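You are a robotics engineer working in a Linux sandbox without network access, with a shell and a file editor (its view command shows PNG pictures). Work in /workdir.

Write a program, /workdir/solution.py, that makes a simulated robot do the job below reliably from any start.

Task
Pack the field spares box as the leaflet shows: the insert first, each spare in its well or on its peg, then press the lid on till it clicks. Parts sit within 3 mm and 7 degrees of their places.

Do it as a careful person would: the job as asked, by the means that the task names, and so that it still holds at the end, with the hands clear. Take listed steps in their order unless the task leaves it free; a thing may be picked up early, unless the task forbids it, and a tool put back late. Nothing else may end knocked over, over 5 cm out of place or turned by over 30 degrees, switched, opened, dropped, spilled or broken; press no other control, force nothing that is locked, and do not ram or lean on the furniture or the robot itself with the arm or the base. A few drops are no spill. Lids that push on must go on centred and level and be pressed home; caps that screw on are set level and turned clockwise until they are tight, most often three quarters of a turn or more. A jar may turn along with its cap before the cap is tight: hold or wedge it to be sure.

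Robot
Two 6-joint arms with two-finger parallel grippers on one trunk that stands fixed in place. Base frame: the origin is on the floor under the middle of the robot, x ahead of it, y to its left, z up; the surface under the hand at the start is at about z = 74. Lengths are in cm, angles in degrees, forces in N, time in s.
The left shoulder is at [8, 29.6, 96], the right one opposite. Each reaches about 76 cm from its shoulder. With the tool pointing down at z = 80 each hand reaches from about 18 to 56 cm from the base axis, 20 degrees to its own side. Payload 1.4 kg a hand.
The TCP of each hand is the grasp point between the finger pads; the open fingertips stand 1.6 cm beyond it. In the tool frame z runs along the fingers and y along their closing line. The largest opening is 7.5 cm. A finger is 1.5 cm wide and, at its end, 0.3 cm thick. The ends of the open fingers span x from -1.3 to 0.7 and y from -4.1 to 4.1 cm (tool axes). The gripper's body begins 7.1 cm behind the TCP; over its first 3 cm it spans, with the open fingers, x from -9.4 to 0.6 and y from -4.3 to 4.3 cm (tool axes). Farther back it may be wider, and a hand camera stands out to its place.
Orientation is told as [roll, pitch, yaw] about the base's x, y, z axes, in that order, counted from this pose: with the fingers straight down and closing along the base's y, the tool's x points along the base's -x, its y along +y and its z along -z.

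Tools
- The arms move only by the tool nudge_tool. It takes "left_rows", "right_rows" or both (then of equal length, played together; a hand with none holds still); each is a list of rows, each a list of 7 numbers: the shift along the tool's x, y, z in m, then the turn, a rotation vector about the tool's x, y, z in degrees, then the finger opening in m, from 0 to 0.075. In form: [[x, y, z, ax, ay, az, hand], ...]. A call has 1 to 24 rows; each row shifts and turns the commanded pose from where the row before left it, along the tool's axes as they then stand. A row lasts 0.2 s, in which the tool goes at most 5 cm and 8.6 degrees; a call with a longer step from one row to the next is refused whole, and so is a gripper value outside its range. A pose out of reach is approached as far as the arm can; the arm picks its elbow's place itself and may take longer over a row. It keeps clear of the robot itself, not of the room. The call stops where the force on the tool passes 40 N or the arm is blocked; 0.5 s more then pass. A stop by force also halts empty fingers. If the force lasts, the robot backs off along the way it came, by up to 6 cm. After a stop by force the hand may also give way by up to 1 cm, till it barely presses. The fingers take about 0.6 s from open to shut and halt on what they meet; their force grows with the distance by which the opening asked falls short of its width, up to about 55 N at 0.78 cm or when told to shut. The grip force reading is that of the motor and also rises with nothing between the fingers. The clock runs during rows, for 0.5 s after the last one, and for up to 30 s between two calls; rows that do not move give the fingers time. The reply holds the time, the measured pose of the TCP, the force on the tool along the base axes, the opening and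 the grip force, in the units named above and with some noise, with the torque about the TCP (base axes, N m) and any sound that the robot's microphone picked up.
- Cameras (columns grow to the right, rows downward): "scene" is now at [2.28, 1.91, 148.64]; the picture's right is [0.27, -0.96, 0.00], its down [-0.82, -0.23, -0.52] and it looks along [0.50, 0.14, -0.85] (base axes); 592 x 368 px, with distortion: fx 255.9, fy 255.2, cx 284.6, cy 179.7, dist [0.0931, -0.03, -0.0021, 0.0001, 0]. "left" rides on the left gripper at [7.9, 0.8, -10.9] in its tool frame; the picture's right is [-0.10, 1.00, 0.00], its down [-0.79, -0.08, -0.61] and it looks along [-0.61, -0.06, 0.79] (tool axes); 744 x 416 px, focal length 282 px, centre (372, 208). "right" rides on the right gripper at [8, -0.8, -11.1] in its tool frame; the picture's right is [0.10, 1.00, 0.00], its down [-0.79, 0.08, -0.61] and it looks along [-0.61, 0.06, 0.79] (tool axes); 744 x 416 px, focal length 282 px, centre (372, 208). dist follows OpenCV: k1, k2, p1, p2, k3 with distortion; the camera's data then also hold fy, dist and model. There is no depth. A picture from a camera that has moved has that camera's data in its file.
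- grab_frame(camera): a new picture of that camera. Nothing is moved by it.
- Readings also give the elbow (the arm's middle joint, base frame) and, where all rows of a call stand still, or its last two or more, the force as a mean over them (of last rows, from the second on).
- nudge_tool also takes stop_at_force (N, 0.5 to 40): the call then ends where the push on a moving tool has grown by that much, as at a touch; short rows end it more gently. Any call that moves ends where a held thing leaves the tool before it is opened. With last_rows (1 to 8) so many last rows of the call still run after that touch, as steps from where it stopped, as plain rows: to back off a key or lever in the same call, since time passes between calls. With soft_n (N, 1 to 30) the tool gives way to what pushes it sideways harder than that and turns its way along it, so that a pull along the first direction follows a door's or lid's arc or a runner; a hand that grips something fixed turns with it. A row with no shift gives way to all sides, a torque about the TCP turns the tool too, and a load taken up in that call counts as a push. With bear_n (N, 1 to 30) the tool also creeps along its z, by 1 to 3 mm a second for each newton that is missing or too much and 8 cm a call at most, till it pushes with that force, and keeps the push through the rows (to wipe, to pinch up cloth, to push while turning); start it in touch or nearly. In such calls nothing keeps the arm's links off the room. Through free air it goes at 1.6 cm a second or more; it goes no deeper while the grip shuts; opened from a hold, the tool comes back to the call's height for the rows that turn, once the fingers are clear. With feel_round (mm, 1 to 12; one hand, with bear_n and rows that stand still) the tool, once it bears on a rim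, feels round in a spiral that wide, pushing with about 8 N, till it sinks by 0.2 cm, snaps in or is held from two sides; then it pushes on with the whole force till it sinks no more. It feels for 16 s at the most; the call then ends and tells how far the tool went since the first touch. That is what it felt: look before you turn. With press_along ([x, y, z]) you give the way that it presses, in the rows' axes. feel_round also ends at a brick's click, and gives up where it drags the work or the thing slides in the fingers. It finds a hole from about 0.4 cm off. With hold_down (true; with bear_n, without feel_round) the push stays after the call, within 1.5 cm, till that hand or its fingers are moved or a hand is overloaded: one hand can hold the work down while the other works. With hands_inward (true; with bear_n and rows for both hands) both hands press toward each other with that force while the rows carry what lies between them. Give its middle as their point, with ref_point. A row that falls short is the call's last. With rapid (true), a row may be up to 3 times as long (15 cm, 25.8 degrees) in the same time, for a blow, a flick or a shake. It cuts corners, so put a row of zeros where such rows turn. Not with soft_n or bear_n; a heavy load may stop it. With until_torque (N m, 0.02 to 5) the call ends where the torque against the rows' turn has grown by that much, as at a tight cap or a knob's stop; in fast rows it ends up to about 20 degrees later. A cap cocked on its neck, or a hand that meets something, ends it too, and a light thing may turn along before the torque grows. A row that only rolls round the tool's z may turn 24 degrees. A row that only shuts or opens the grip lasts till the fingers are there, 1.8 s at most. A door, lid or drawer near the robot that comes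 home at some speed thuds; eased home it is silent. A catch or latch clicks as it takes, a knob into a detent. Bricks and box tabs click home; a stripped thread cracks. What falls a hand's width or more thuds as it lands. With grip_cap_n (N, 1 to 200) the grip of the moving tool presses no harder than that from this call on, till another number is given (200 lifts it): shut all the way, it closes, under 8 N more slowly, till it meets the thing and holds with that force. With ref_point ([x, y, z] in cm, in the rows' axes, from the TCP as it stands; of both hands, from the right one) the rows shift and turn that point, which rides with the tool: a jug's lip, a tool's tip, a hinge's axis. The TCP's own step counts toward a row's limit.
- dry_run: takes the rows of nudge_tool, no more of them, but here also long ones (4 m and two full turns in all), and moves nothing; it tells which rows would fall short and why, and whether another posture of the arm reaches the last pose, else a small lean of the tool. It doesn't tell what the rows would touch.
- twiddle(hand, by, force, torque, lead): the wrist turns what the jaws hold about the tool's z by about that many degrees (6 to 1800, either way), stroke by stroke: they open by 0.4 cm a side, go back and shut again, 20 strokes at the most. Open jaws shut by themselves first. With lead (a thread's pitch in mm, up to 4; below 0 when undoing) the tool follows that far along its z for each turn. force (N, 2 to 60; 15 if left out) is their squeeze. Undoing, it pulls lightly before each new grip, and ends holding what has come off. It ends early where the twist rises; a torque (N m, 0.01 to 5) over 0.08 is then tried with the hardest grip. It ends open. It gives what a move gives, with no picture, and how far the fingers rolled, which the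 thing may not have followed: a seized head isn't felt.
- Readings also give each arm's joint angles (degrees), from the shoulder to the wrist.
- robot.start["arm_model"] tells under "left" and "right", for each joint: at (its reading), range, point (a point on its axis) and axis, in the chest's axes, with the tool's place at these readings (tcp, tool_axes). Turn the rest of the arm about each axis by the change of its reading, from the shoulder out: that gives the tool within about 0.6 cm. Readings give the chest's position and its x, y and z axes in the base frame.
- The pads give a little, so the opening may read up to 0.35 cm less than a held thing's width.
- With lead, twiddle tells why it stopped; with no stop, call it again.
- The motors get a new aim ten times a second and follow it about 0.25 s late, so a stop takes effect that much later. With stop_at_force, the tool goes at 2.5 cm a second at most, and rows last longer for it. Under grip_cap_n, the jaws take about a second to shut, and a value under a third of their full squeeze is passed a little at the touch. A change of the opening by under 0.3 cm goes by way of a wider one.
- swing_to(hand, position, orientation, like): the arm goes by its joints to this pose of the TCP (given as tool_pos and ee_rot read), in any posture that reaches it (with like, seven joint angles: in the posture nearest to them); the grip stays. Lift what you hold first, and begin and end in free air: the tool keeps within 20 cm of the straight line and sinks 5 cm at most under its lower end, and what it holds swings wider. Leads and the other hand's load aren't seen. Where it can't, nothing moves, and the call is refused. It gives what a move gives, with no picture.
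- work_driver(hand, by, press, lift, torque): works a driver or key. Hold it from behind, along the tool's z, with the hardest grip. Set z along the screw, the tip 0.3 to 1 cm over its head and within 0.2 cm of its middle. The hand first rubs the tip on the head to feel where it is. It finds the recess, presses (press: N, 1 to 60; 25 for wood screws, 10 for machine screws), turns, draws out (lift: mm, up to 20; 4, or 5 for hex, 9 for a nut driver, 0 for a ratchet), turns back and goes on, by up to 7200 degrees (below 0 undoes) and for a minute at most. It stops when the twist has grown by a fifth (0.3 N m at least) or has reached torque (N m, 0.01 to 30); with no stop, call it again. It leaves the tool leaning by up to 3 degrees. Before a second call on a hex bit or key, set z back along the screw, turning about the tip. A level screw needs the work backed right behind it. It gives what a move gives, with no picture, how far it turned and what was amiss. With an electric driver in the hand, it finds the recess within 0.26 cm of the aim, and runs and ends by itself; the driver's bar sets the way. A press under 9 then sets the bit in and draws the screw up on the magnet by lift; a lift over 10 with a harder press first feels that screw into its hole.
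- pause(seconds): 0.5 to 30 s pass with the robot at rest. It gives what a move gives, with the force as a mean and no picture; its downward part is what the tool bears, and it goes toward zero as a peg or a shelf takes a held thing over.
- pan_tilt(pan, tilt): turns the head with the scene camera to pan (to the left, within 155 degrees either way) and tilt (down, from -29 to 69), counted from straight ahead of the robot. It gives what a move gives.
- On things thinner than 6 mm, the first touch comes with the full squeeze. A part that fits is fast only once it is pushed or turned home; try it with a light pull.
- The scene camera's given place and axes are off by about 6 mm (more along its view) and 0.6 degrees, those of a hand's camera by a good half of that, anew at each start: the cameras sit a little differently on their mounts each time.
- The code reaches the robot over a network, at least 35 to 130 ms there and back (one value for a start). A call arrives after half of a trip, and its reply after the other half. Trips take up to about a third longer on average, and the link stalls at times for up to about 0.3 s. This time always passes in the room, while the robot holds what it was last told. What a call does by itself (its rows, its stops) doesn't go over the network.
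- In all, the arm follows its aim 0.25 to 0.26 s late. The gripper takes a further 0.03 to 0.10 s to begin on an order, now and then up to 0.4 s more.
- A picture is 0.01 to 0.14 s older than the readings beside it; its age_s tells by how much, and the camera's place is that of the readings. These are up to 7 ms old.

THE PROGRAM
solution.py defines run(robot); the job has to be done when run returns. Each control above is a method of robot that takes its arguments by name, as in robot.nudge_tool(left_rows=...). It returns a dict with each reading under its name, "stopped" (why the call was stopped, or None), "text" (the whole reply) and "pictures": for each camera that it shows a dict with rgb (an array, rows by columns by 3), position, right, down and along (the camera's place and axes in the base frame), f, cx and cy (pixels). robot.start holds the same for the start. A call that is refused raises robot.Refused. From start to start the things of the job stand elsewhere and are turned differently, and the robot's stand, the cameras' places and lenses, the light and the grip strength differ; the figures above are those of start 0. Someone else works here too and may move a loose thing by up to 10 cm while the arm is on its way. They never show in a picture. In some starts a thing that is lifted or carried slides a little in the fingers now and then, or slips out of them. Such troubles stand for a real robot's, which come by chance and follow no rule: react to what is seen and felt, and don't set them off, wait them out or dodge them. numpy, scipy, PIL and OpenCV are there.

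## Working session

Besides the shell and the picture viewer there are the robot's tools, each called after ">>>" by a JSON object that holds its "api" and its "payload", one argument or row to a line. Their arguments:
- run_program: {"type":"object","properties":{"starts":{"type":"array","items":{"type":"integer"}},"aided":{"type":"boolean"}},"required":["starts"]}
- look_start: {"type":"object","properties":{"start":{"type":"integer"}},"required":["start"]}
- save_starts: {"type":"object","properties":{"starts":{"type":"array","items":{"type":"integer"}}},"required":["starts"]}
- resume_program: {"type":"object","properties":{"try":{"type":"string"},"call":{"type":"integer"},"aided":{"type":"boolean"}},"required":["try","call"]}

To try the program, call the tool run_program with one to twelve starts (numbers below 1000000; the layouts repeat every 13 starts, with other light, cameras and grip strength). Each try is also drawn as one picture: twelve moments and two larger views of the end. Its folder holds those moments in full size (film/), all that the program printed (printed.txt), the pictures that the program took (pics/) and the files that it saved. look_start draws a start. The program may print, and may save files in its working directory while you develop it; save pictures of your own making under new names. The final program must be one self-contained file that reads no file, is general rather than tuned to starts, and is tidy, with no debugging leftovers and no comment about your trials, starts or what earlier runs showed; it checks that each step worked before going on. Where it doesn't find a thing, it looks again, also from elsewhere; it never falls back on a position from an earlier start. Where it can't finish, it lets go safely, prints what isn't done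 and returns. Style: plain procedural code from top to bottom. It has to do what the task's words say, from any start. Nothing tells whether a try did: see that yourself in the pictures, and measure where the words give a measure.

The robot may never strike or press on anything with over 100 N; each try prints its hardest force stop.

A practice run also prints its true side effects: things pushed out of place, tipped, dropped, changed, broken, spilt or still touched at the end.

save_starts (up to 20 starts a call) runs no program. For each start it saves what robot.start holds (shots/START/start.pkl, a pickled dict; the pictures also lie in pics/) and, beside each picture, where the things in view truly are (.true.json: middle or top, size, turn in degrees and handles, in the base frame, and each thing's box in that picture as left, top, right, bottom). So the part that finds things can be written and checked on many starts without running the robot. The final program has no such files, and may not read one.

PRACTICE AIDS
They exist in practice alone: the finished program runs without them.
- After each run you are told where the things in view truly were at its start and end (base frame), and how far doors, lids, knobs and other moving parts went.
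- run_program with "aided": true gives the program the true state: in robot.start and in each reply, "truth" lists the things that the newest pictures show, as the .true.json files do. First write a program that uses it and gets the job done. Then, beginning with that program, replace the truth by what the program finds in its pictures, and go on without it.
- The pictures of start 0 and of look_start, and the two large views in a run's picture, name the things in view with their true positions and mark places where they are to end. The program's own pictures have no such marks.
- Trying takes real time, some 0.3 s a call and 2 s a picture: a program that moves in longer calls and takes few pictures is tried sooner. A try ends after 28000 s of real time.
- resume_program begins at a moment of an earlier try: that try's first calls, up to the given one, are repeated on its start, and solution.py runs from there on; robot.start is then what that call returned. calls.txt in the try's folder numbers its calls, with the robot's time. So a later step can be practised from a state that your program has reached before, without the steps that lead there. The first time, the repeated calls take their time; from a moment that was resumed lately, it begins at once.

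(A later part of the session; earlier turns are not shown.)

```bash
cd /workdir; grep -v "look\|inched" runs/020_start0/printed.txt | cut -c1-200 | head -90
```

```text
[8 12s] FOUND insert 1.27 true [50.7, 45.7] z74.4 yaw-88.0 tilt0 | est [50.99 46.34 74.4 ] yaw-88.8 tilt0.0
[8 12s] FOUND lid 1.22 true [64.5, 46.0] z74.4 yaw-88.0 tilt0 | est [64.3  46.15 74.4 ] yaw91.3 tilt0.0
[8 12s] FOUND box 1.14 true [53.0, 17.5] z74.0 yaw85.0 tilt0 | est [53.07 18.15 74.  ] yaw84.6 tilt0.0
[8 12s] FOUND picking tray 1.03 est [53.32 -6.74 74.  ] yaw-90.0 tilt0.0
[12 29s] FOUND sprocket 1.42 true [40.5, -9.6] z74.0 yaw123.0 tilt0 | est [40.14 -9.32 74.  ] yaw2.8 tilt0.0
[12 29s] FOUND primer 1.30 true [42.4, -17.7] z74.0 yaw64.0 tilt0 | est [ 42.28 -17.38  74.  ] yaw-3.5 tilt0.0
[12 29s] FOUND nut 1 1.29 true [39.8, 10.8] z74.0 yaw114.0 tilt0 | est [39.13 11.17 74.01] yaw-5.4 tilt0.0
[12 29s] FOUND nut 2 1.24 true [42.6, -22.0] z74.0 yaw-168.0 tilt0 | est [ 42.44 -21.7   74.01] yaw13.2 tilt0.0
[12 29s] FOUND filter 1 1.24 true [51.6, -12.8] z74.4 yaw-25.0 tilt0 | est [ 51.49 -12.32  74.4 ] yaw-3.1 tilt0.0
[12 29s] FOUND oil 1.21 true [57.6, -5.8] z74.4 yaw-89.0 tilt0 | est [57.37 -5.2  74.4 ] yaw0.9 tilt0.0
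[12 29s] FOUND filter 2 1.11 true [38.3, 19.8] z74.0 yaw-47.0 tilt0 | est [37.6  20.24 74.  ] yaw1.1 tilt0.0
[15 44s] FOUND reel 1.38 true [67.6, 21.1] z74.0 yaw146.0 tilt0 | est [66.78 21.95 74.01] yaw2.8 tilt0.0
[15 44s] FOUND pot 1.25 true [69.7, -3.6] z74.0 yaw-95.0 tilt0 | est [69.25 -2.66 73.99] yaw-1.6 tilt0.0
[23 64s] CHECKPOINT surveyed
[23 64s] ===== insert left 16 90 cost 0.8 open 5.5 [49.72 46.26 74.43] -> box [52.32 18.11 74.43]
[32 87s] grasp [-0.44  0.2   0.16  0.12  0.04 -0.13] true [50.7, 45.7] z74.4 yaw-88.0 tilt0 | est [50.17 46.32 74.49] yaw-88.3 tilt0.1
[33 90s] gripped 3.36 3.3 55.5
[36 93s] lifted [ 0.19 -0.35  0.23 -0.27  0.15  0.09] true [50.7, 45.7] z82.2 yaw-88.0 tilt0 | est [50.09 46.32 82.48] yaw-88.2 tilt0.9
[36 93s] CHECKPOINT held
[46 106s] lined miss 0.40 [ 1.62 -0.41  5.3   0.03  0.02  0.25] lag [-0.24 -0.33 -0.28 -0.75 -0.38 -0.39] 
[46 106s] CHECKPOINT hover
[54 113s] dipped miss 1.43 [2.1  0.15 2.25 0.25 0.1  0.2 ] lag [-0.28  2.44 -0.15 -0.62 -0.6  -0.31] F [-3.5, 0.3, 3.1] 
[64 120s] lined miss 0.72 [1.14 0.24 3.07 0.3  0.13 0.31] lag [ 0.3  -1.12 -0.86  0.2  -0.51 -0.41] 
[64 120s] CHECKPOINT hover
[71 126s] dipped miss 1.92 [ 2.66 -0.09  2.3   0.23 -0.03  0.24] lag [ 0.3   2.34 -0.62  0.34 -0.52 -0.35] F [-5.9, 0.9, 2.2] 
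[80 132s] lined miss 1.27 [1.71 0.66 3.38 0.24 0.03 0.4 ] lag [-0.35 -1.26 -0.42 -0.44 -0.46 -0.4 ] 
[84 135s] lined miss 0.94 [1.82 0.28 3.71 0.16 0.01 0.28] lag [ 0.3  -1.25 -0.33 -0.47 -0.41 -0.41] 
[88 138s] lined miss 0.57 [ 1.69 -0.12  3.82 -0.04  0.03  0.22] lag [-0.29 -1.22 -0.4  -0.43 -0.39 -0.43] 
[88 138s] CHECKPOINT hover
[94 143s] dipped miss 1.70 [ 2.65  0.16  3.04 -0.03  0.03  0.14] lag [-0.27  2.22 -0.44 -0.34 -0.41 -0.32] F [-4.5, -0.2, 2.6] 
[102 149s] lined miss 0.69 [ 1.03  0.25  3.76 -0.    0.23  0.17] lag [-0.35 -1.15 -0.78 -0.45 -0.45 -0.33] 
[102 149s] CHECKPOINT hover
[108 154s] dipped miss 0.80 [ 1.09  0.47  3.22 -0.13  0.22  0.14] lag [-0.37  2.24 -0.83 -0.33 -0.36 -0.34] F [-3.6, -0.4, 1.6] 
[137 177s] lined miss 0.75 [ 1.06 -0.25  5.03  0.02  0.12  0.26] lag [ 0.37 -1.05 -0.5  -0.56  0.36  0.33] 
[137 177s] CHECKPOINT hover
[144 182s] dipped miss 1.20 [-0.09  0.14  2.92  0.01  0.27  0.21] lag [ 0.41  2.41 -0.66 -0.38  0.4   0.4 ] F [-0.6, -0.2, 1.3] 
[169 202s] lined miss 1.44 [ 2.22  0.8   6.71 -0.01 -0.09  0.26] lag [ 0.37 -0.17 -1.12 -0.39  0.42 -0.33] 
[178 209s] lined miss 0.40 [ 1.51 -0.78  5.24  0.   -0.1   0.05] lag [ 0.4  -0.2  -1.14 -0.24  0.44 -0.29] 
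[178 209s] CHECKPOINT hover
[185 215s] dipped miss 1.98 [ 0.81 -2.21  2.66  0.08  0.12 -0.07] lag [ 0.29  2.27 -1.16 -0.17  0.41 -0.26] F [-2.4, 1.0, 1.7] 
[205 230s] lined miss 1.29 [ 1.98  0.66  3.55 -0.07 -0.01  0.17] lag [ 0.31  0.2  -1.24 -0.33 -0.39  0.28] 
[213 236s] lined miss 0.73 [ 1.62  0.19  3.39 -0.11  0.02  0.12] lag [ 0.3   0.21 -0.74 -0.3  -0.35  0.28] 
[213 236s] CHECKPOINT hover
[220 242s] dipped miss 2.36 [ 3.46 -0.41  3.35 -0.17  0.06  0.03] lag [ 0.29  3.13 -0.52 -0.4  -0.3   0.31] F [-1.3, 0.5, 5.2] 
[230 250s] lined miss 1.50 [ 2.82  0.16  4.27 -0.07  0.04 -0.11] lag [ 0.4  -0.95 -1.15 -0.4  -0.45 -0.35] 
[234 253s] lined miss 0.57 [ 1.31  0.12  3.    0.01  0.28 -0.16] lag [ 0.31 -0.92 -0.76 -0.41 -0.46 -0.34] 
[234 253s] CHECKPOINT hover
[240 258s] dipped miss 1.93 [-3.41  0.68 -4.62  0.17  1.15 -0.15] lag [ 0.3   2.05 -0.93 -0.3  -0.37 -0.35] F [-1.7, 1.0, 0.5] 
[245 263s] pushed  [-1.5   1.74  2.06  0.05  0.75 -0.11] lag [-0.07  3.   -0.02 -1.59 -0.12  0.18] F [-0.7, 0.4, 6.9] true [53.0, 17.6] z74.4 yaw-95.0 tilt0 | est [52.3  18.28 74.45] yaw-94.7 tilt0.8
[250 269s] rests [ 0.49 -0.47  2.15 -0.14 -0.02  0.05] true [53.0, 17.6] z74.4 yaw-95.0 tilt0 | est [52.34 18.39 74.47] yaw-94.6 tilt0.2
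[250 269s] CHECKPOINT done
[250 269s] ===== pot right 53 0 cost 13.4 open 5.8 [69.35 -2.88 73.93] -> None [33. 15. 74.]
[285 326s] grasp [ 1.93  0.83  0.96 -0.03  0.41 -0.09] true [69.7, -3.6] z74.0 yaw-95.0 tilt0 | est [69.34 -2.86 73.93] yaw-6.6 tilt0.4
[286 328s] gripped 3.5 3.6 20.9
[290 333s] lifted [-2.5  -1.75 -1.45 -0.27  1.55  0.97] true [69.0, -3.8] z83.1 yaw-95.0 tilt2 | est [68.31 -3.2  82.84] yaw-5.7 tilt4.8
[290 333s] CHECKPOINT held
[311 357s] rests [ 1.98  2.64  0.   -0.    0.    3.04] true [33.7, 14.6] z74.0 yaw-74.0 tilt0 | est [33.12 15.31 74.  ] yaw18.0 tilt0.0
[311 357s] CHECKPOINT done
[311 357s] ===== pot left 36 0 cost 4.9 open 5.8 [33.12 15.31 74.  ] -> insert [54.59 10.99 74.75]
[336 394s] grasp [ 1.4   0.61 -0.31  0.66  0.18  0.96] true [33.7, 14.6] z74.0 yaw-74.0 tilt0 | est [32.97 15.13 74.05] yaw21.8 tilt0.1
[337 396s] gripped 3.5 3.6 21.7
[340 399s] lifted [-0.58  0.57  2.04 -0.64 -0.08  0.54] true [34.2, 14.4] z83.3 yaw-74.0 tilt1 | est [33.55 14.95 83.59] yaw21.5 tilt2.1
[340 399s] CHECKPOINT held
[369 427s] lined miss 1.31 [ 2.03  0.09  2.05 -0.33  0.8   0.22] lag [-0.13  0.34  0.19 -0.14 -0.2  -0.23] 
[379 435s] lined miss 1.01 [ 1.63  0.17  1.89 -0.58  0.49  0.16] lag [ 0.47 -0.39  0.03  0.77 -0.02 -0.17] 
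[387 441s] lined miss 0.42 [ 0.95  0.11  1.9  -0.61  0.49  0.15] lag [ 0.43 -0.46  0.06  0.72 -0.06 -0.22] 
[387 441s] CHECKPOINT hover
[393 446s] dipped miss 0.65 [ 0.23 -0.75  1.37 -0.57  0.53 -0.07] lag [ 0.34  2.68 -0.03  0.83 -0.02 -0.11] F [-1.6, 0.7, 4.5] 
[404 455s] lined miss 1.38 [ 2.73  0.46  5.02 -0.15  0.93  0.21] lag [-0.18 -0.46  0.2   0.25 -0.4  -0.33] 
[418 465s] lined miss 0.64 [ 1.34  0.04  2.08 -0.92  0.28 -0.14] lag [-0.26 -0.42  0.38  1.33  0.33 -0.29] 
[418 465s] CHECKPOINT hover
[424 471s] dipped miss 0.66 [ 0.65 -0.84  1.53 -0.86  0.3  -0.3 ] lag [-0.39  2.68  0.32  1.4   0.28 -0.23] F [-3.1, 1.0, 3.7] 
[435 479s] lined miss 0.80 [ 2.92 -0.71  5.76 -0.98  0.04 -0.25] lag [ 0.45 -0.41 -0.39  0.38 -0.43 -0.26] 
[444 486s] lined miss 0.98 [ 3.21 -0.82  6.09 -0.99 -0.02 -0.23] lag [-0.25 -0.4  -0.46  0.29 -0.42 -0.26] 
[448 489s] lined miss 0.41 [ 2.34 -0.5   5.34 -0.94  0.11 -0.23] lag [-0.25 -0.4   0.05  0.28 -0.41 -0.27] 
[448 489s] CHECKPOINT hover
[455 495s] dipped miss 1.24 [ 1.83  0.16  1.73 -0.8   0.41 -0.23] lag [-0.22  2.66 -0.09  0.46 -0.44 -0.22] F [-3.4, 1.0, 4.3] 
[465 502s] lined miss 0.46 [ 0.99 -0.8   2.86 -0.79  0.67 -0.22] lag [ 0.4  -0.45 -0.51  0.3  -0.44 -0.34] 
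[465 502s] CHECKPOINT hover
[472 508s] dipped miss 0.73 [ 0.2  -0.79  1.7  -0.73  0.73 -0.42] lag [ 0.3   2.9  -0.58  0.43 -0.44 -0.25] F [-2.1, 1.1, 4.1] 
[478 511s] lined miss 1.63 [ 2.31 -0.77  2.02 -0.9   0.43 -0.27] lag [-0.36 -0.4  -0.36  0.22 -0.46 -0.34] 
[489 520s] lined miss 0.24 [ 0.97 -0.38  2.03 -0.1   0.26 -0.13] lag [-0.23 -0.41 -0.    0.18  0.44 -0.32] 
[489 520s] CHECKPOINT hover
[495 525s] dipped miss 1.08 [-0.12 -0.95  1.82 -0.07  0.23 -0.27] lag [-0.31  2.72 -0.08  0.3   0.42 -0.25] F [-1.3, 1.4, 3.4] 
[509 536s] lined miss 2.33 [ 2.41 -2.65  4.03 -0.14  0.08 -0.29] lag [-0.36  0.47 -0.64  0.19 -0.37 -0.28] 
[525 549s] lined miss 1.48 [ 2.25 -1.57  3.49 -0.13  0.17 -0.23] lag [-0.3   0.46 -0.61  0.16 -0.34 -0.31] 
[534 556s] lined miss 0.53 [ 1.62 -0.52  3.   -0.09  0.33 -0.19] lag [-0.32 -0.37 -0.49  0.14 -0.34 -0.32] 
[534 556s] CHECKPOINT hover
[541 562s] dipped miss 1.60 [ 0.54 -1.77  1.35  0.04  0.46 -0.36] lag [-0.44  3.02 -0.62  0.27 -0.38 -0.22] F [-3.0, 0.9, 3.3] 
[558 574s] lined miss 0.98 [ 2.96 -1.72  6.93 -0.13  0.23 -0.19] lag [-0.34  0.53 -0.71  0.22 -0.38 -0.3 ] 
```

View /workdir/runs/020_start0/film.png

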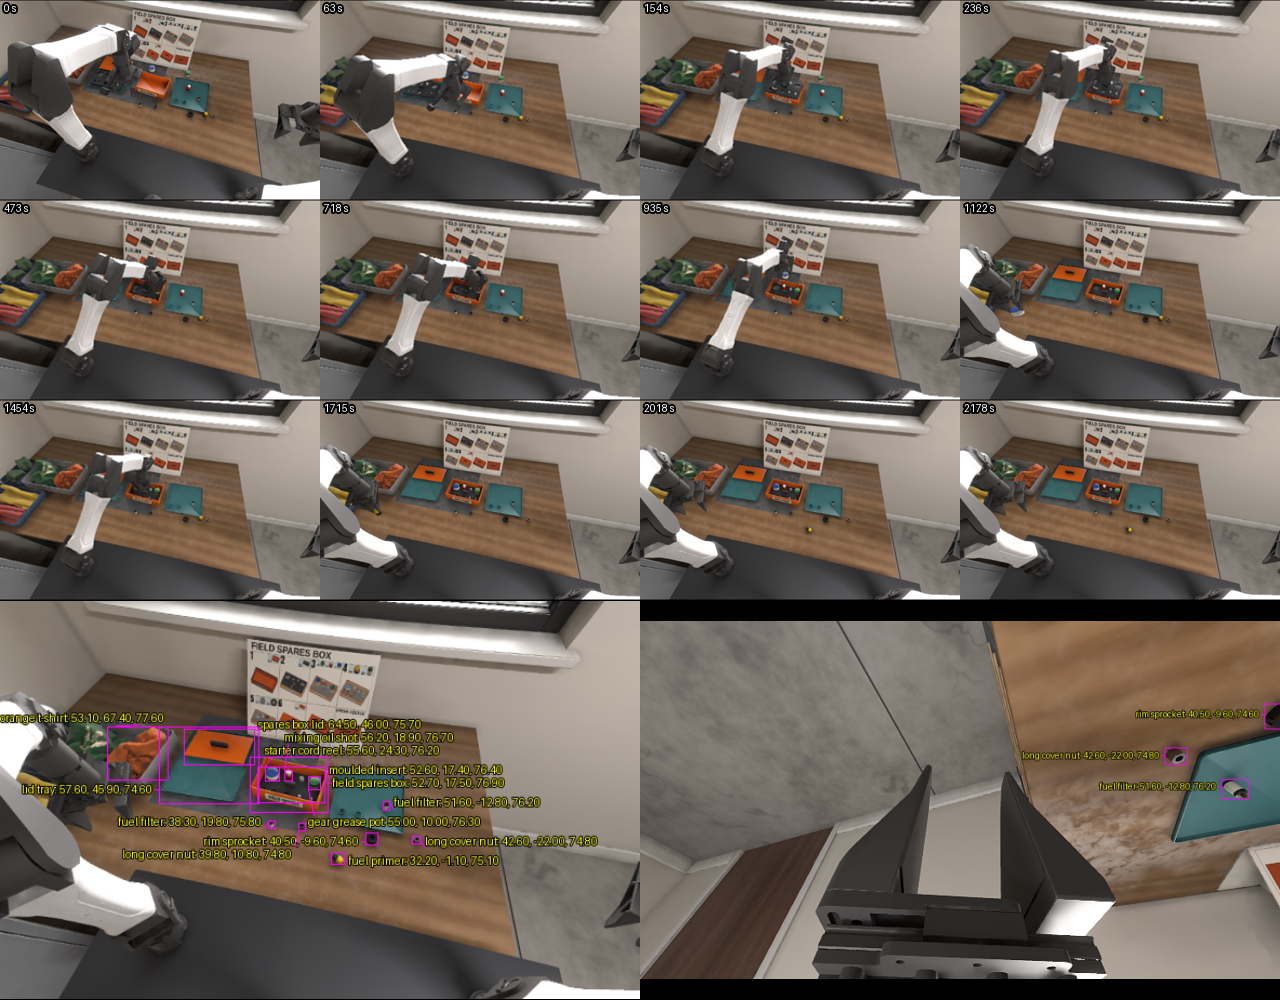

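```bash
cd /workdir; grep -v "look\|inched\|lined\|CHECKP" runs/020_start0/printed.txt | cut -c1-190 | sed -n 44,130p
```

```text
[615 619s] dipped miss 2.91 [-1.47 -2.21  1.75 -0.04  0.52 -0.56] lag [-0.55  2.92 -0.04 -0.14 -0.41 -0.24] F [-1.4, 0.7, 5.1] 
[661 654s] dipped miss 0.69 [ 0.87 -0.79  1.44 -0.13  0.31 -0.4 ] lag [-0.58  3.03 -0.69 -0.33 -0.5  -0.22] F [-3.7, 0.8, 3.9] 
[696 681s] dipped miss 2.78 [-0.38 -2.81  1.48 -0.21  0.36 -0.73] lag [-0.56  3.06 -0.21 -0.07 -0.37 -0.21] F [-4.9, 1.7, 4.2] 
[737 712s] dipped miss 1.02 [-0.05  0.64  1.46 -0.21  0.35 -0.35] lag [-0.5   3.05 -0.07 -0.33 -0.4  -0.22] F [-2.4, 1.0, 4.0] 
[777 743s] dipped miss 2.24 [ 1.2  -2.34  1.54 -0.22  0.36 -0.59] lag [-0.52  2.93 -0.   -0.37 -0.4  -0.23] F [-1.8, -0.1, 3.9] 
Setback with the pot: it would not go into its place
[810 790s] rests [ 3.27 -2.96  0.38  0.01  0.01 -4.02] true [33.9, 4.1] z74.0 yaw-92.0 tilt0 | est [33.33  4.7  74.04] yaw-4.0 tilt0.0
[810 790s] ===== pot left 30 0 cost 4.1 open 5.8 [33.33  4.7  74.04] -> insert [54.6  11.02 74.67]
[825 807s] grasp [-0.45 -0.55 -0.19 -1.12 -0.22  0.37] true [33.9, 4.1] z74.0 yaw-92.0 tilt0 | est [33.34  4.59 74.04] yaw-8.0 tilt0.1
[826 809s] gripped 3.5 3.6 21.2
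[829 812s] lifted [-1.35  0.94 -0.06  0.92  1.9   0.84] true [33.9, 4.1] z83.0 yaw-92.0 tilt0 | est [33.43  4.62 83.15] yaw-6.8 tilt1.6
[855 836s] dipped miss 0.41 [-1.58  0.94 -4.8   0.26  0.88  0.01] lag [ 0.24  1.61 -0.09 -0.26 -0.35  0.42] F [-1.4, 1.2, 0.6] 
[859 839s] pushed  [ 0.98 -0.07  0.02 -0.16  0.5   0.13] lag [ 0.16  2.03  0.79 -1.85  0.05  0.12] F [-1.6, 0.5, 3.9] true [55.3, 10.1] z74.7 yaw-89.0 tilt1 | est [54.59 11.03 74.82] yaw-2.3
[864 845s] rests [ 0.46  0.2   1.04 -0.31 -0.13  8.22] true [55.2, 10.0] z74.7 yaw-89.0 tilt0 | est [54.5  10.93 74.92] yaw3.1 tilt0.2
[864 845s] ===== oil left 36 0 cost 6.1 open 4.8 [57.18 -4.98 74.39] -> insert [55.84 19.83 74.85]
[881 863s] grasp [-0.76  0.38  0.28  0.75 -0.27  1.  ] true [57.6, -5.8] z74.4 yaw-89.0 tilt0 | est [57.21 -5.01 74.39] yaw-0.3 tilt0.3
[882 865s] gripped 2.45 2.55 21.7
[886 869s] lifted [-0.17 -0.21 -0.28  0.07  0.78  0.63] true [56.4, -4.9] z84.0 yaw-90.0 tilt3 | est [56.01 -4.21 84.05] yaw-1.1 tilt3.5
[942 918s] dipped miss 2.46 [-1.05 -0.36 -7.77  0.7   0.74  0.32] lag [-0.3   1.8  -0.52  0.52  0.25  0.38] F [-2.1, 0.2, 0.9] 
[944 919s] pushed  [ 2.06 -0.32 -0.19  0.53  0.52  0.31] lag [ 0.1   1.63  1.02 -2.37  0.14  0.12] F [0.4, 0.3, 1.6] true [56.3, 19.0] z74.7 yaw-64.0 tilt2 | est [55.76 19.81 74.79] yaw24.2 
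[949 925s] rests [-0.03  0.02 -0.08 -0.18  0.26 -0.39] true [56.3, 19.1] z74.7 yaw-64.0 tilt0 | est [55.53 19.91 74.81] yaw24.9 tilt0.5
[949 925s] ===== reel left 36 0 cost 7.2 open 6.4 [67.   22.04 73.95] -> insert [55.16 25.15 74.83]
[964 942s] grasp [ 0.56  0.46  0.65 -0.07  0.09  0.37] true [67.6, 21.1] z74.0 yaw146.0 tilt0 | est [67.   22.04 73.95] yaw0.7 tilt0.2
[965 944s] gripped 4.09 4.2 21.2
[969 948s] lifted [ 0.48 -0.71  2.23 -0.83 -0.81  0.11] true [67.6, 21.1] z84.3 yaw146.0 tilt0 | est [67.12 22.02 84.38] yaw0.7 tilt0.4
[1020 993s] dipped miss 2.08 [ 0.12 -0.33 -4.24  0.47  0.47  0.33] lag [ 0.3   1.67 -0.58 -0.05  0.24 -0.08] F [-3.1, 1.3, 1.6] 
Setback with the reel: it is not in the fingers as it should be
[1058 1047s] rests [-2.33 -0.92  0.39 -0.01 -0.02 -2.92] true [33.4, 4.5] z74.0 yaw101.0 tilt0 | est [32.77  5.1  74.04] yaw-47.9 tilt0.0
[1058 1047s] ===== reel left 30 0 cost 4.1 open 6.4 [32.77  5.1  74.04] -> insert [55.12 24.92 74.8 ]
[1076 1069s] grasp [-1.04 -0.24 -0.34 -1.08 -0.52  0.66] true [33.4, 4.5] z74.0 yaw101.0 tilt0 | est [32.81  4.97 74.04] yaw-49.0 tilt0.0
[1077 1071s] gripped 4.09 4.2 21.3
[1080 1074s] lifted [-1.02 -0.62 -0.62 -1.04  0.41 -0.28] true [33.5, 4.6] z83.2 yaw101.0 tilt0 | est [33.03  5.07 83.25] yaw-49.7 tilt0.5
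[1105 1100s] dipped miss 1.45 [-1.96  1.38 -7.42  0.62  1.09  0.25] lag [-0.16  1.71 -0.13  0.26  0.4   0.57] F [-1.4, -0.1, 0.3] 
Setback with the reel: it is not in the fingers as it should be
[1143 1156s] rests [ 1.61  0.33  0.21 -0.   -0.01  0.99] true [33.7, 4.4] z74.0 yaw106.0 tilt0 | est [33.14  4.91 74.02] yaw-44.0 tilt0.0
[1143 1156s] ===== reel left 0 0 cost 7.0 open 6.4 [33.14  4.91 74.02] -> insert [55.1  25.09 74.73]
[1158 1177s] grasp [ 0.14 -0.72  0.32  0.33 -0.48  1.64] true [33.7, 4.4] z74.0 yaw106.0 tilt0 | est [33.1   4.94 74.03] yaw-41.9 tilt0.1
[1159 1179s] gripped 4.06 4.2 20.9
[1162 1182s] lifted [ 0.12  0.4  -0.45  1.48  0.57  1.  ] true [33.4, 4.7] z82.4 yaw106.0 tilt1 | est [32.85  5.17 82.44] yaw-42.7 tilt1.7
[1215 1235s] dipped miss 0.84 [-1.62  1.1  -4.85  0.23  1.03  0.08] lag [-0.25  1.92 -0.28  0.18  0.47  0.27] F [-1.2, 0.1, 0.3] 
Setback with the reel: it is not in the fingers as it should be
[1249 1288s] rests [-0.92 -1.6   0.28  0.   -0.    0.93] true [38.6, -0.8] z74.0 yaw-177.0 tilt0 | est [38.   -0.18 74.03] yaw30.9 tilt0.0
[1249 1288s] ===== reel left 24 0 cost 6.2 open 6.4 [38.   -0.18 74.03] -> insert [55.64 25.14 74.76]
[1262 1311s] grasp [ 0.2  -0.63  0.16 -0.72 -0.3   0.31] true [38.6, -0.8] z74.0 yaw-177.0 tilt0 | est [38.11 -0.13 74.06] yaw29.6 tilt0.0
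[1263 1313s] gripped 4.09 4.2 21.1
[1266 1316s] lifted [-0.5  -0.34  0.1   0.34  0.65  1.37] true [38.7, -0.7] z83.2 yaw-178.0 tilt0 | est [38.29 -0.11 83.29] yaw30.2 tilt0.6
[1313 1360s] dipped miss 1.68 [-0.84 -0.44 -5.28  0.09  1.09 -0.02] lag [ 0.24  1.86 -0.35 -0.05 -0.36 -0.32] F [-1.3, 0.6, 1.4] 
Setback with the reel: it is not in the fingers as it should be
[1353 1416s] rests [0.87 3.29 0.21 0.02 0.01 0.29] true [33.5, 4.8] z74.0 yaw-178.0 tilt0 | est [32.91  5.33 74.02] yaw30.3 tilt0.0
[1353 1416s] ===== reel left -8 0 cost 8.0 open 6.4 [32.91  5.33 74.02] -> insert [55.04 25.1  74.72]
[1362 1433s] grasp [-0.48 -0.3   0.65 -0.02 -0.14  0.42] true [33.5, 4.8] z74.0 yaw-178.0 tilt0 | est [32.88  5.33 74.02] yaw30.4 tilt0.0
[1363 1435s] gripped 4.09 4.2 20.7
[1366 1438s] lifted [-0.25  0.25  0.46 -0.8  -0.17  0.02] true [33.2, 5.0] z82.4 yaw-178.0 tilt1 | est [32.65  5.72 82.54] yaw29.7 tilt0.5
[1416 1486s] dipped miss 0.81 [-3.13  1.38 -8.65  0.25  1.45 -0.1 ] lag [-0.19  1.96 -0.31  0.03  0.47 -0.48] F [-3.2, 0.1, 2.0] 
[1421 1490s] pushed  [-0.01 -0.05  2.27  0.    0.93 -0.29] lag [ 0.08  2.88  0.57 -1.67  0.16  0.11] F [-2.4, 1.0, 4.8] true [55.7, 24.5] z75.0 yaw103.0 tilt1 | est [54.9  25.27 74.99] yaw-5
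[1426 1496s] rests [-0.36 -0.4   0.31  0.16 -0.65 -0.8 ] true [55.8, 24.3] z74.7 yaw100.0 tilt0 | est [55.04 25.07 74.77] yaw-49.0 tilt0.3
[1426 1496s] ===== primer right 8 0 cost 3.3 open 4.2 [ 42.   -16.99  74.04] -> None [28. -5. 74.]
[1442 1531s] grasp [-0.47 -0.25 -0.47  0.06 -0.44 -0.98] true [42.4, -17.7] z74.0 yaw64.0 tilt0 | est [ 42.05 -17.06  73.98] yaw-1.5 tilt0.1
[1443 1533s] gripped 2.06 2.0 21.0
[1446 1536s] lifted [ 0.52  0.69  0.5   0.    0.98 -0.46] true [42.5, -17.6] z83.1 yaw64.0 tilt0 | est [ 42.31 -16.93  83.04] yaw-1.0 tilt0.6
[1464 1557s] rests [0.24 2.13 0.02 0.02 0.01 0.63] true [28.5, -5.4] z74.0 yaw73.0 tilt0 | est [27.97 -4.79 74.  ] yaw15.6 tilt0.0
[1464 1557s] ===== primer left 8 0 cost 0.2 open 4.2 [27.97 -4.79 74.  ] -> insert [48.53 18.8  74.7 ]
[1483 1590s] grasp [-0.39 -0.45 -0.54 -0.32 -0.23 -0.  ] true [28.5, -5.4] z74.0 yaw73.0 tilt0 | est [27.98 -4.81 74.01] yaw16.5 tilt0.0
[1484 1592s] gripped 1.99 2.0 24.8
[1487 1595s] lifted [ 0.54 -2.6  -1.03 -1.63  1.8   0.86] true [28.4, -5.0] z82.8 yaw73.0 tilt1 | est [27.92 -4.65 82.78] yaw17.1 tilt2.1
Setback with the primer: it is not in the fingers as it should be
[1534 1664s] rests [-1.67  4.46  0.01 -0.01  0.01  0.74] true [33.2, -0.3] z74.0 yaw88.0 tilt0 | est [32.63  0.3  74.  ] yaw30.7 tilt0.0
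[1534 1664s] ===== primer left 16 0 cost 0.8 open 4.2 [32.63  0.3  74.  ] -> insert [48.52 18.81 74.76]
[1549 1683s] grasp [ 0.47  0.07 -0.24  0.23 -0.07 -0.41] true [33.2, -0.3] z74.0 yaw88.0 tilt0 | est [32.63  0.27 73.99] yaw30.7 tilt0.0
[1550 1685s] gripped 2.06 2.0 21.9
[1553 1688s] lifted [ 0.27 -1.49 -0.12  0.95 -1.35  0.46] true [33.2, -0.3] z83.4 yaw88.0 tilt0 | est [32.82  0.13 83.47] yaw30.8 tilt1.3
Setback with the primer: it is not in the fingers as it should be
[1588 1746s] rests [ 0.21  1.08  0.01 -0.    0.01  2.91] true [33.5, -0.5] z74.0 yaw88.0 tilt0 | est [32.96  0.1  74.  ] yaw32.9 tilt0.0
[1588 1746s] ===== primer left 0 0 cost 2.2 open 4.2 [32.96  0.1  74.  ] -> insert [48.53 18.8  74.76]
[1601 1763s] grasp [ 0.48  0.38  0.77  0.06 -0.06 -0.15] true [33.5, -0.5] z74.0 yaw88.0 tilt0 | est [32.95  0.12 74.  ] yaw33.7 tilt0.0
[1602 1765s] gripped 2.06 2.0 20.9
[1605 1768s] lifted [-0.12 -0.16  0.57  0.42 -1.49  0.33] true [33.3, -0.2] z82.4 yaw88.0 tilt1 | est [32.82  0.29 82.48] yaw33.9 tilt1.7
[1640 1802s] dipped miss 0.54 [-2.33  0.05 -4.69  0.63  0.98 -0.06] lag [-0.33  1.87 -0.16  0.17  0.4   0.31] F [-2.8, 0.3, 0.7] 
Setback with the primer: it is not in the fingers as it should be
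[1676 1857s] rests [ 1.07 -0.26 -0.01 -0.    0.01 -0.68] true [33.7, -0.7] z74.0 yaw85.0 tilt0 | est [33.11  0.03 74.  ] yaw29.3 tilt0.0
[1676 1857s] ===== primer left 8 0 cost 3.2 open 4.2 [33.11  0.03 74.  ] -> insert [48.35 19.05 74.83]
[1693 1880s] grasp [-0.95  0.07 -0.44 -0.09 -0.14  0.58] true [33.7, -0.7] z74.0 yaw85.0 tilt0 | est [33.12 -0.09 74.05] yaw31.3 tilt0.0
[1694 1882s] gripped 1.82 2.0 22.0
[1697 1885s] lifted [-0.34  0.52 -0.94  0.43  0.33 -0.57] true [33.4, -0.4] z83.0 yaw85.0 tilt0 | est [32.94  0.09 83.07] yaw29.9 tilt0.4
Setback with the primer: it is not in the fingers as it should be
[1722 1930s] TEXT stopped in row 10 (left hand): the held thing left the tool; the commanded pose is now the measured one ['stopped in row 10 (left hand): the held thing left the tool; the c
Setback with the primer: stopped in row 10 (left hand): the held thing left the tool; the commanded pose is now the measured one
```

```bash
cd /workdir; grep -v "look\|inched\|lined\|CHECKP\|FOUND" runs/020_start2/printed.txt | cut -c1-190 | head -70
```

```text
[25 76s] ===== insert left 16 90 cost 0.9 open 5.5 [49.77 45.26 74.42] -> box [52.35 19.77 74.46]
[36 98s] grasp [ 0.04 -0.48  0.88 -0.08 -0.09  0.41] true [49.4, 44.8] z74.4 yaw-86.0 tilt0 | est [49.74 45.25 74.45] yaw-86.5 tilt0.0
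[37 100s] gripped 3.36 3.3 58.0
[40 103s] lifted [ 0.23 -0.26  0.96 -0.41 -0.32  0.24] true [48.8, 44.6] z82.4 yaw-86.0 tilt1 | est [49.31 45.   82.75] yaw-86.6 tilt1.7
[73 131s] dipped miss 0.94 [-2.33  0.25 -5.86  0.36  1.35 -0.12] lag [-0.32  1.17 -0.82 -0.45 -0.42  0.32] F [-3.5, 0.5, -1.3] 
[78 136s] pushed  [ 0.24  0.73  1.45  0.17  0.61 -0.09] lag [ 0.13  2.42  0.13 -0.94  0.27  0.14] F [-2.5, 1.5, 3.3] true [52.4, 19.5] z74.4 yaw-94.0 tilt0 | est [52.6  19.81 74.54] yaw-94.3
[83 142s] rests [-0.65  0.85  1.   -0.27 -0.02 -0.1 ] true [52.4, 19.5] z74.4 yaw-94.0 tilt0 | est [52.67 19.83 74.5 ] yaw-94.5 tilt0.2
[83 142s] ===== pot left 36 0 cost 4.5 open 5.8 [39.09 -9.95 73.96] -> insert [54.91 12.43 74.82]
[100 161s] grasp [0.36 0.45 0.06 0.67 0.04 0.99] true [39.0, -10.1] z74.0 yaw-13.0 tilt0 | est [ 39.14 -10.07  73.99] yaw-8.7 tilt0.0
[101 163s] gripped 3.49 3.6 20.9
[104 166s] lifted [ 0.07 -0.12  2.41 -0.86 -0.44 -4.03] true [38.9, -9.9] z82.6 yaw-13.0 tilt1 | est [39.08 -9.94 82.73] yaw-13.9 tilt0.6
[128 188s] dipped miss 0.45 [-2.5   1.19 -6.45  0.49  1.23  0.14] lag [-0.33  1.64 -0.44 -0.24  0.34 -0.22] F [-2.8, 0.6, 0.9] 
Setback with the pot: it is not in the fingers as it should be
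[167 238s] rests [ 4.13 -6.01  0.12  0.01  0.   -2.96] true [38.2, -5.8] z74.0 yaw-1.0 tilt0 | est [38.41 -5.6  74.01] yaw-3.0 tilt0.0
[167 238s] ===== pot left 30 0 cost 4.7 open 5.8 [38.41 -5.6  74.01] -> insert [54.98 12.52 74.78]
[174 247s] grasp [ 0.58  0.13 -0.16 -0.23  0.01 -0.67] true [38.2, -5.8] z74.0 yaw-1.0 tilt0 | est [38.4  -5.59 74.02] yaw-2.4 tilt0.0
[175 250s] gripped 3.49 3.6 22.3
[178 253s] lifted [-1.2   2.03  0.04  1.7   1.08 -3.88] true [38.0, -5.4] z82.8 yaw-1.0 tilt0 | est [38.25 -5.21 82.93] yaw-5.6 tilt1.8
[197 271s] dipped miss 0.41 [-1.83  0.16 -4.32  0.33  0.86 -0.24] lag [ 0.31  1.67  0.12 -0.27 -0.7  -0.23] F [-1.1, 0.5, 0.7] 
[202 274s] pushed  [ 0.43 -0.54  0.12  0.15  0.56  0.03] lag [ 0.19  2.37  0.86 -1.63 -0.05  0.11] F [-1.5, -0.4, 4.6] true [54.5, 12.1] z74.7 yaw12.0 tilt1 | est [54.77 12.41 74.81] yaw8.5 
[207 280s] rests [ 0.22  0.    0.45  0.47  0.73 -2.15] true [54.5, 11.9] z74.7 yaw12.0 tilt0 | est [54.75 12.33 74.84] yaw8.1 tilt0.5
[207 280s] ===== oil right 0 0 cost 4.9 open 4.8 [ 43.94 -22.5   74.  ] -> None [33. -5. 74.]
[216 307s] grasp [-0.11 -0.35  0.69  0.    0.15 -0.2 ] true [43.7, -22.5] z74.0 yaw-19.0 tilt0 | est [ 43.93 -22.51  74.  ] yaw2.9 tilt0.1
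[217 310s] gripped 2.46 2.55 22.7
[220 313s] lifted [-1.12 -0.19  2.27 -0.1   0.1  -0.23] true [43.9, -22.6] z82.4 yaw-19.0 tilt0 | est [ 44.15 -22.53  82.48] yaw2.9 tilt0.3
[239 334s] rests [ 0.7  -0.13 -0.03  0.01  0.03 -0.04] true [32.9, -5.1] z74.0 yaw8.0 tilt0 | est [33.07 -4.98 74.  ] yaw30.0 tilt0.0
[239 334s] ===== oil left 24 0 cost 1.9 open 4.8 [33.07 -4.98 74.  ] -> insert [56.1  21.2  74.76]
[252 359s] grasp [0.69 0.03 0.68 0.2  0.12 0.42] true [32.9, -5.1] z74.0 yaw8.0 tilt0 | est [33.08 -4.98 73.99] yaw30.4 tilt0.1
[253 361s] gripped 2.46 2.55 23.1
[256 364s] lifted [-0.22  0.58  2.29  1.71  0.13  1.  ] true [32.9, -5.0] z82.9 yaw8.0 tilt0 | est [33.21 -5.   82.88] yaw30.5 tilt1.7
[276 385s] dipped miss 0.80 [-1.51  0.46 -5.52  0.21  1.48  0.28] lag [ 0.28  1.86  0.18  0.13 -0.51  0.31] F [0.1, -0.8, 1.1] 
[282 389s] pushed  [ 0.59 -0.77  0.39  0.19  1.2  -0.05] lag [ 0.16  2.86  0.93 -1.62 -0.08  0.01] F [-0.2, -0.2, 8.3] true [55.6, 20.9] z74.8 yaw63.0 tilt1 | est [55.94 21.27 74.8 ] yaw84.3
[287 395s] rests [ 0.02 -0.1   0.11  0.57  0.17 -1.86] true [55.7, 21.1] z74.7 yaw64.0 tilt0 | est [56.01 21.34 74.78] yaw84.0 tilt0.5
[287 395s] ===== reel left 36 0 cost 6.8 open 6.4 [65.21 23.39 73.99] -> insert [55.58 26.59 74.75]
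[301 411s] grasp [0.6  0.06 0.68 0.07 0.33 0.07] true [64.8, 23.1] z74.0 yaw13.0 tilt0 | est [65.21 23.39 74.  ] yaw17.4 tilt0.1
[302 413s] gripped 4.06 4.2 23.0
[307 418s] lifted [ 0.26 -0.23  0.84 -0.27 -0.3  -1.99] true [63.5, 23.2] z82.3 yaw13.0 tilt4 | est [64.08 23.51 82.49] yaw15.0 tilt3.6
[337 445s] dipped miss 0.74 [-1.34 -0.   -4.52  0.28  0.92 -0.18] lag [-0.3   1.87 -0.27  0.42  0.51 -0.22] F [-2.0, 0.0, 1.3] 
Setback with the reel: it is not in the fingers as it should be
[379 498s] rests [ 3.03 -2.69  0.11  0.01 -0.04 -0.11] true [38.0, -0.5] z74.0 yaw-20.0 tilt0 | est [38.22 -0.34 74.01] yaw-15.1 tilt0.0
[379 498s] ===== reel left 30 0 cost 6.4 open 6.4 [38.22 -0.34 74.01] -> insert [55.51 26.52 74.73]
[387 508s] grasp [-0.61 -0.2   0.1   0.63 -0.42  0.94] true [38.0, -0.5] z74.0 yaw-20.0 tilt0 | est [38.34 -0.39 74.04] yaw-11.6 tilt0.1
[388 511s] gripped 4.06 4.2 22.6
[391 514s] lifted [-1.37  0.61 -0.06  0.08  0.36  1.28] true [38.0, -0.6] z83.1 yaw-20.0 tilt0 | est [38.34 -0.51 83.21] yaw-11.7 tilt0.5
[415 536s] dipped miss 1.30 [-0.92  0.97 -4.84  0.35  0.61 -0.14] lag [-0.24  2.04 -0.69  0.17  0.48 -0.21] F [-1.5, 0.5, 0.4] 
Setback with the reel: it is not in the fingers as it should be
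[451 585s] rests [ 6.36 -3.46  0.02 -0.03  0.    1.08] true [38.3, -0.7] z74.0 yaw-22.0 tilt0 | est [38.52 -0.5  74.  ] yaw-13.9 tilt0.0
[451 585s] ===== reel left -8 0 cost 7.3 open 6.4 [38.52 -0.5  74.  ] -> insert [55.47 26.51 74.73]
[464 602s] grasp [-0.31  0.33 -0.69 -0.7  -0.27  0.13] true [38.3, -0.7] z74.0 yaw-22.0 tilt0 | est [38.55 -0.47 73.99] yaw-14.0 tilt0.1
[465 604s] gripped 4.1 4.2 20.6
[468 607s] lifted [ 0.58  1.48 -1.1   0.97 -0.25  0.69] true [38.3, -0.6] z82.7 yaw-23.0 tilt1 | est [38.59 -0.33 82.68] yaw-14.2 tilt0.4
[496 633s] dipped miss 1.67 [-1.14  0.08 -6.28  0.41  0.84 -0.05] lag [ 0.24  2.12 -0.22  0.36  0.51  0.27] F [-1.0, 0.7, 0.4] 
[502 637s] pushed  [ 0.89 -0.44  0.84  0.24  0.4  -0.01] lag [ 0.18  3.02  0.16 -1.02 -0.14  0.04] F [-1.7, 0.7, 3.7] true [55.2, 26.3] z74.7 yaw-11.0 tilt1 | est [55.55 26.67 74.72] yaw-4.4
[507 643s] rests [-0.11 -0.09  0.54 -0.45  0.13 -0.76] true [55.2, 26.3] z74.7 yaw-11.0 tilt0 | est [55.58 26.61 74.7 ] yaw-4.5 tilt0.9
[507 643s] ===== primer left 8 0 cost 0.5 open 4.2 [42.07 25.22 74.02] -> insert [48.98 20.44 74.71]
[517 657s] grasp [ 0.1  -1.03  0.22 -0.83 -0.48  0.5 ] true [41.7, 24.8] z74.0 yaw-148.0 tilt0 | est [42.07 25.22 74.03] yaw-4.5 tilt0.1
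[518 660s] gripped 1.82 2.0 22.2
[521 663s] lifted [-1.09 -0.06 -1.31 -0.14  0.59 -0.1 ] true [41.8, 24.7] z83.4 yaw-149.0 tilt1 | est [42.32 25.03 83.48] yaw-4.9 tilt1.1
Setback with the primer: it is not in the fingers as it should be
[561 716s] rests [ 3.12  0.02  0.02 -0.01  0.   -1.42] true [33.1, -0.5] z74.0 yaw170.0 tilt0 | est [33.22 -0.22 74.  ] yaw-46.4 tilt0.0
[561 716s] ===== primer left 16 0 cost 1.2 open 4.2 [33.22 -0.22 74.  ] -> insert [48.94 20.32 74.75]
[577 732s] grasp [-0.66 -0.58 -0.08 -0.18 -0.53 -0.29] true [33.1, -0.5] z74.0 yaw170.0 tilt0 | est [33.23 -0.26 74.02] yaw-45.7 tilt0.0
[578 734s] gripped 1.82 2.0 22.1
[581 738s] lifted [ 0.02 -0.11 -1.04  0.31  0.28 -0.3 ] true [33.1, -0.5] z83.3 yaw169.0 tilt1 | est [33.36 -0.37 83.39] yaw-45.8 tilt0.9
Setback with the primer: it is not in the fingers as it should be
[624 794s] rests [ 3.75 -0.54  0.02 -0.01  0.01 -0.43] true [33.1, -0.6] z74.0 yaw170.0 tilt0 | est [33.23 -0.3  74.  ] yaw-45.4 tilt0.0
[624 794s] ===== primer left 0 0 cost 3.1 open 4.2 [33.23 -0.3  74.  ] -> insert [48.93 20.31 74.75]
[635 807s] grasp [-0.38 -0.21  0.14 -0.01 -0.1   0.07] true [33.1, -0.6] z74.0 yaw170.0 tilt0 | est [33.22 -0.32 74.01] yaw-45.3 tilt0.0
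[636 809s] gripped 2.08 2.0 21.8
[639 812s] lifted [-0.26  0.18 -0.25 -0.05 -0.41 -0.01] true [32.8, -0.2] z82.5 yaw169.0 tilt0 | est [33.01  0.02 82.5 ] yaw-46.1 tilt0.4
```

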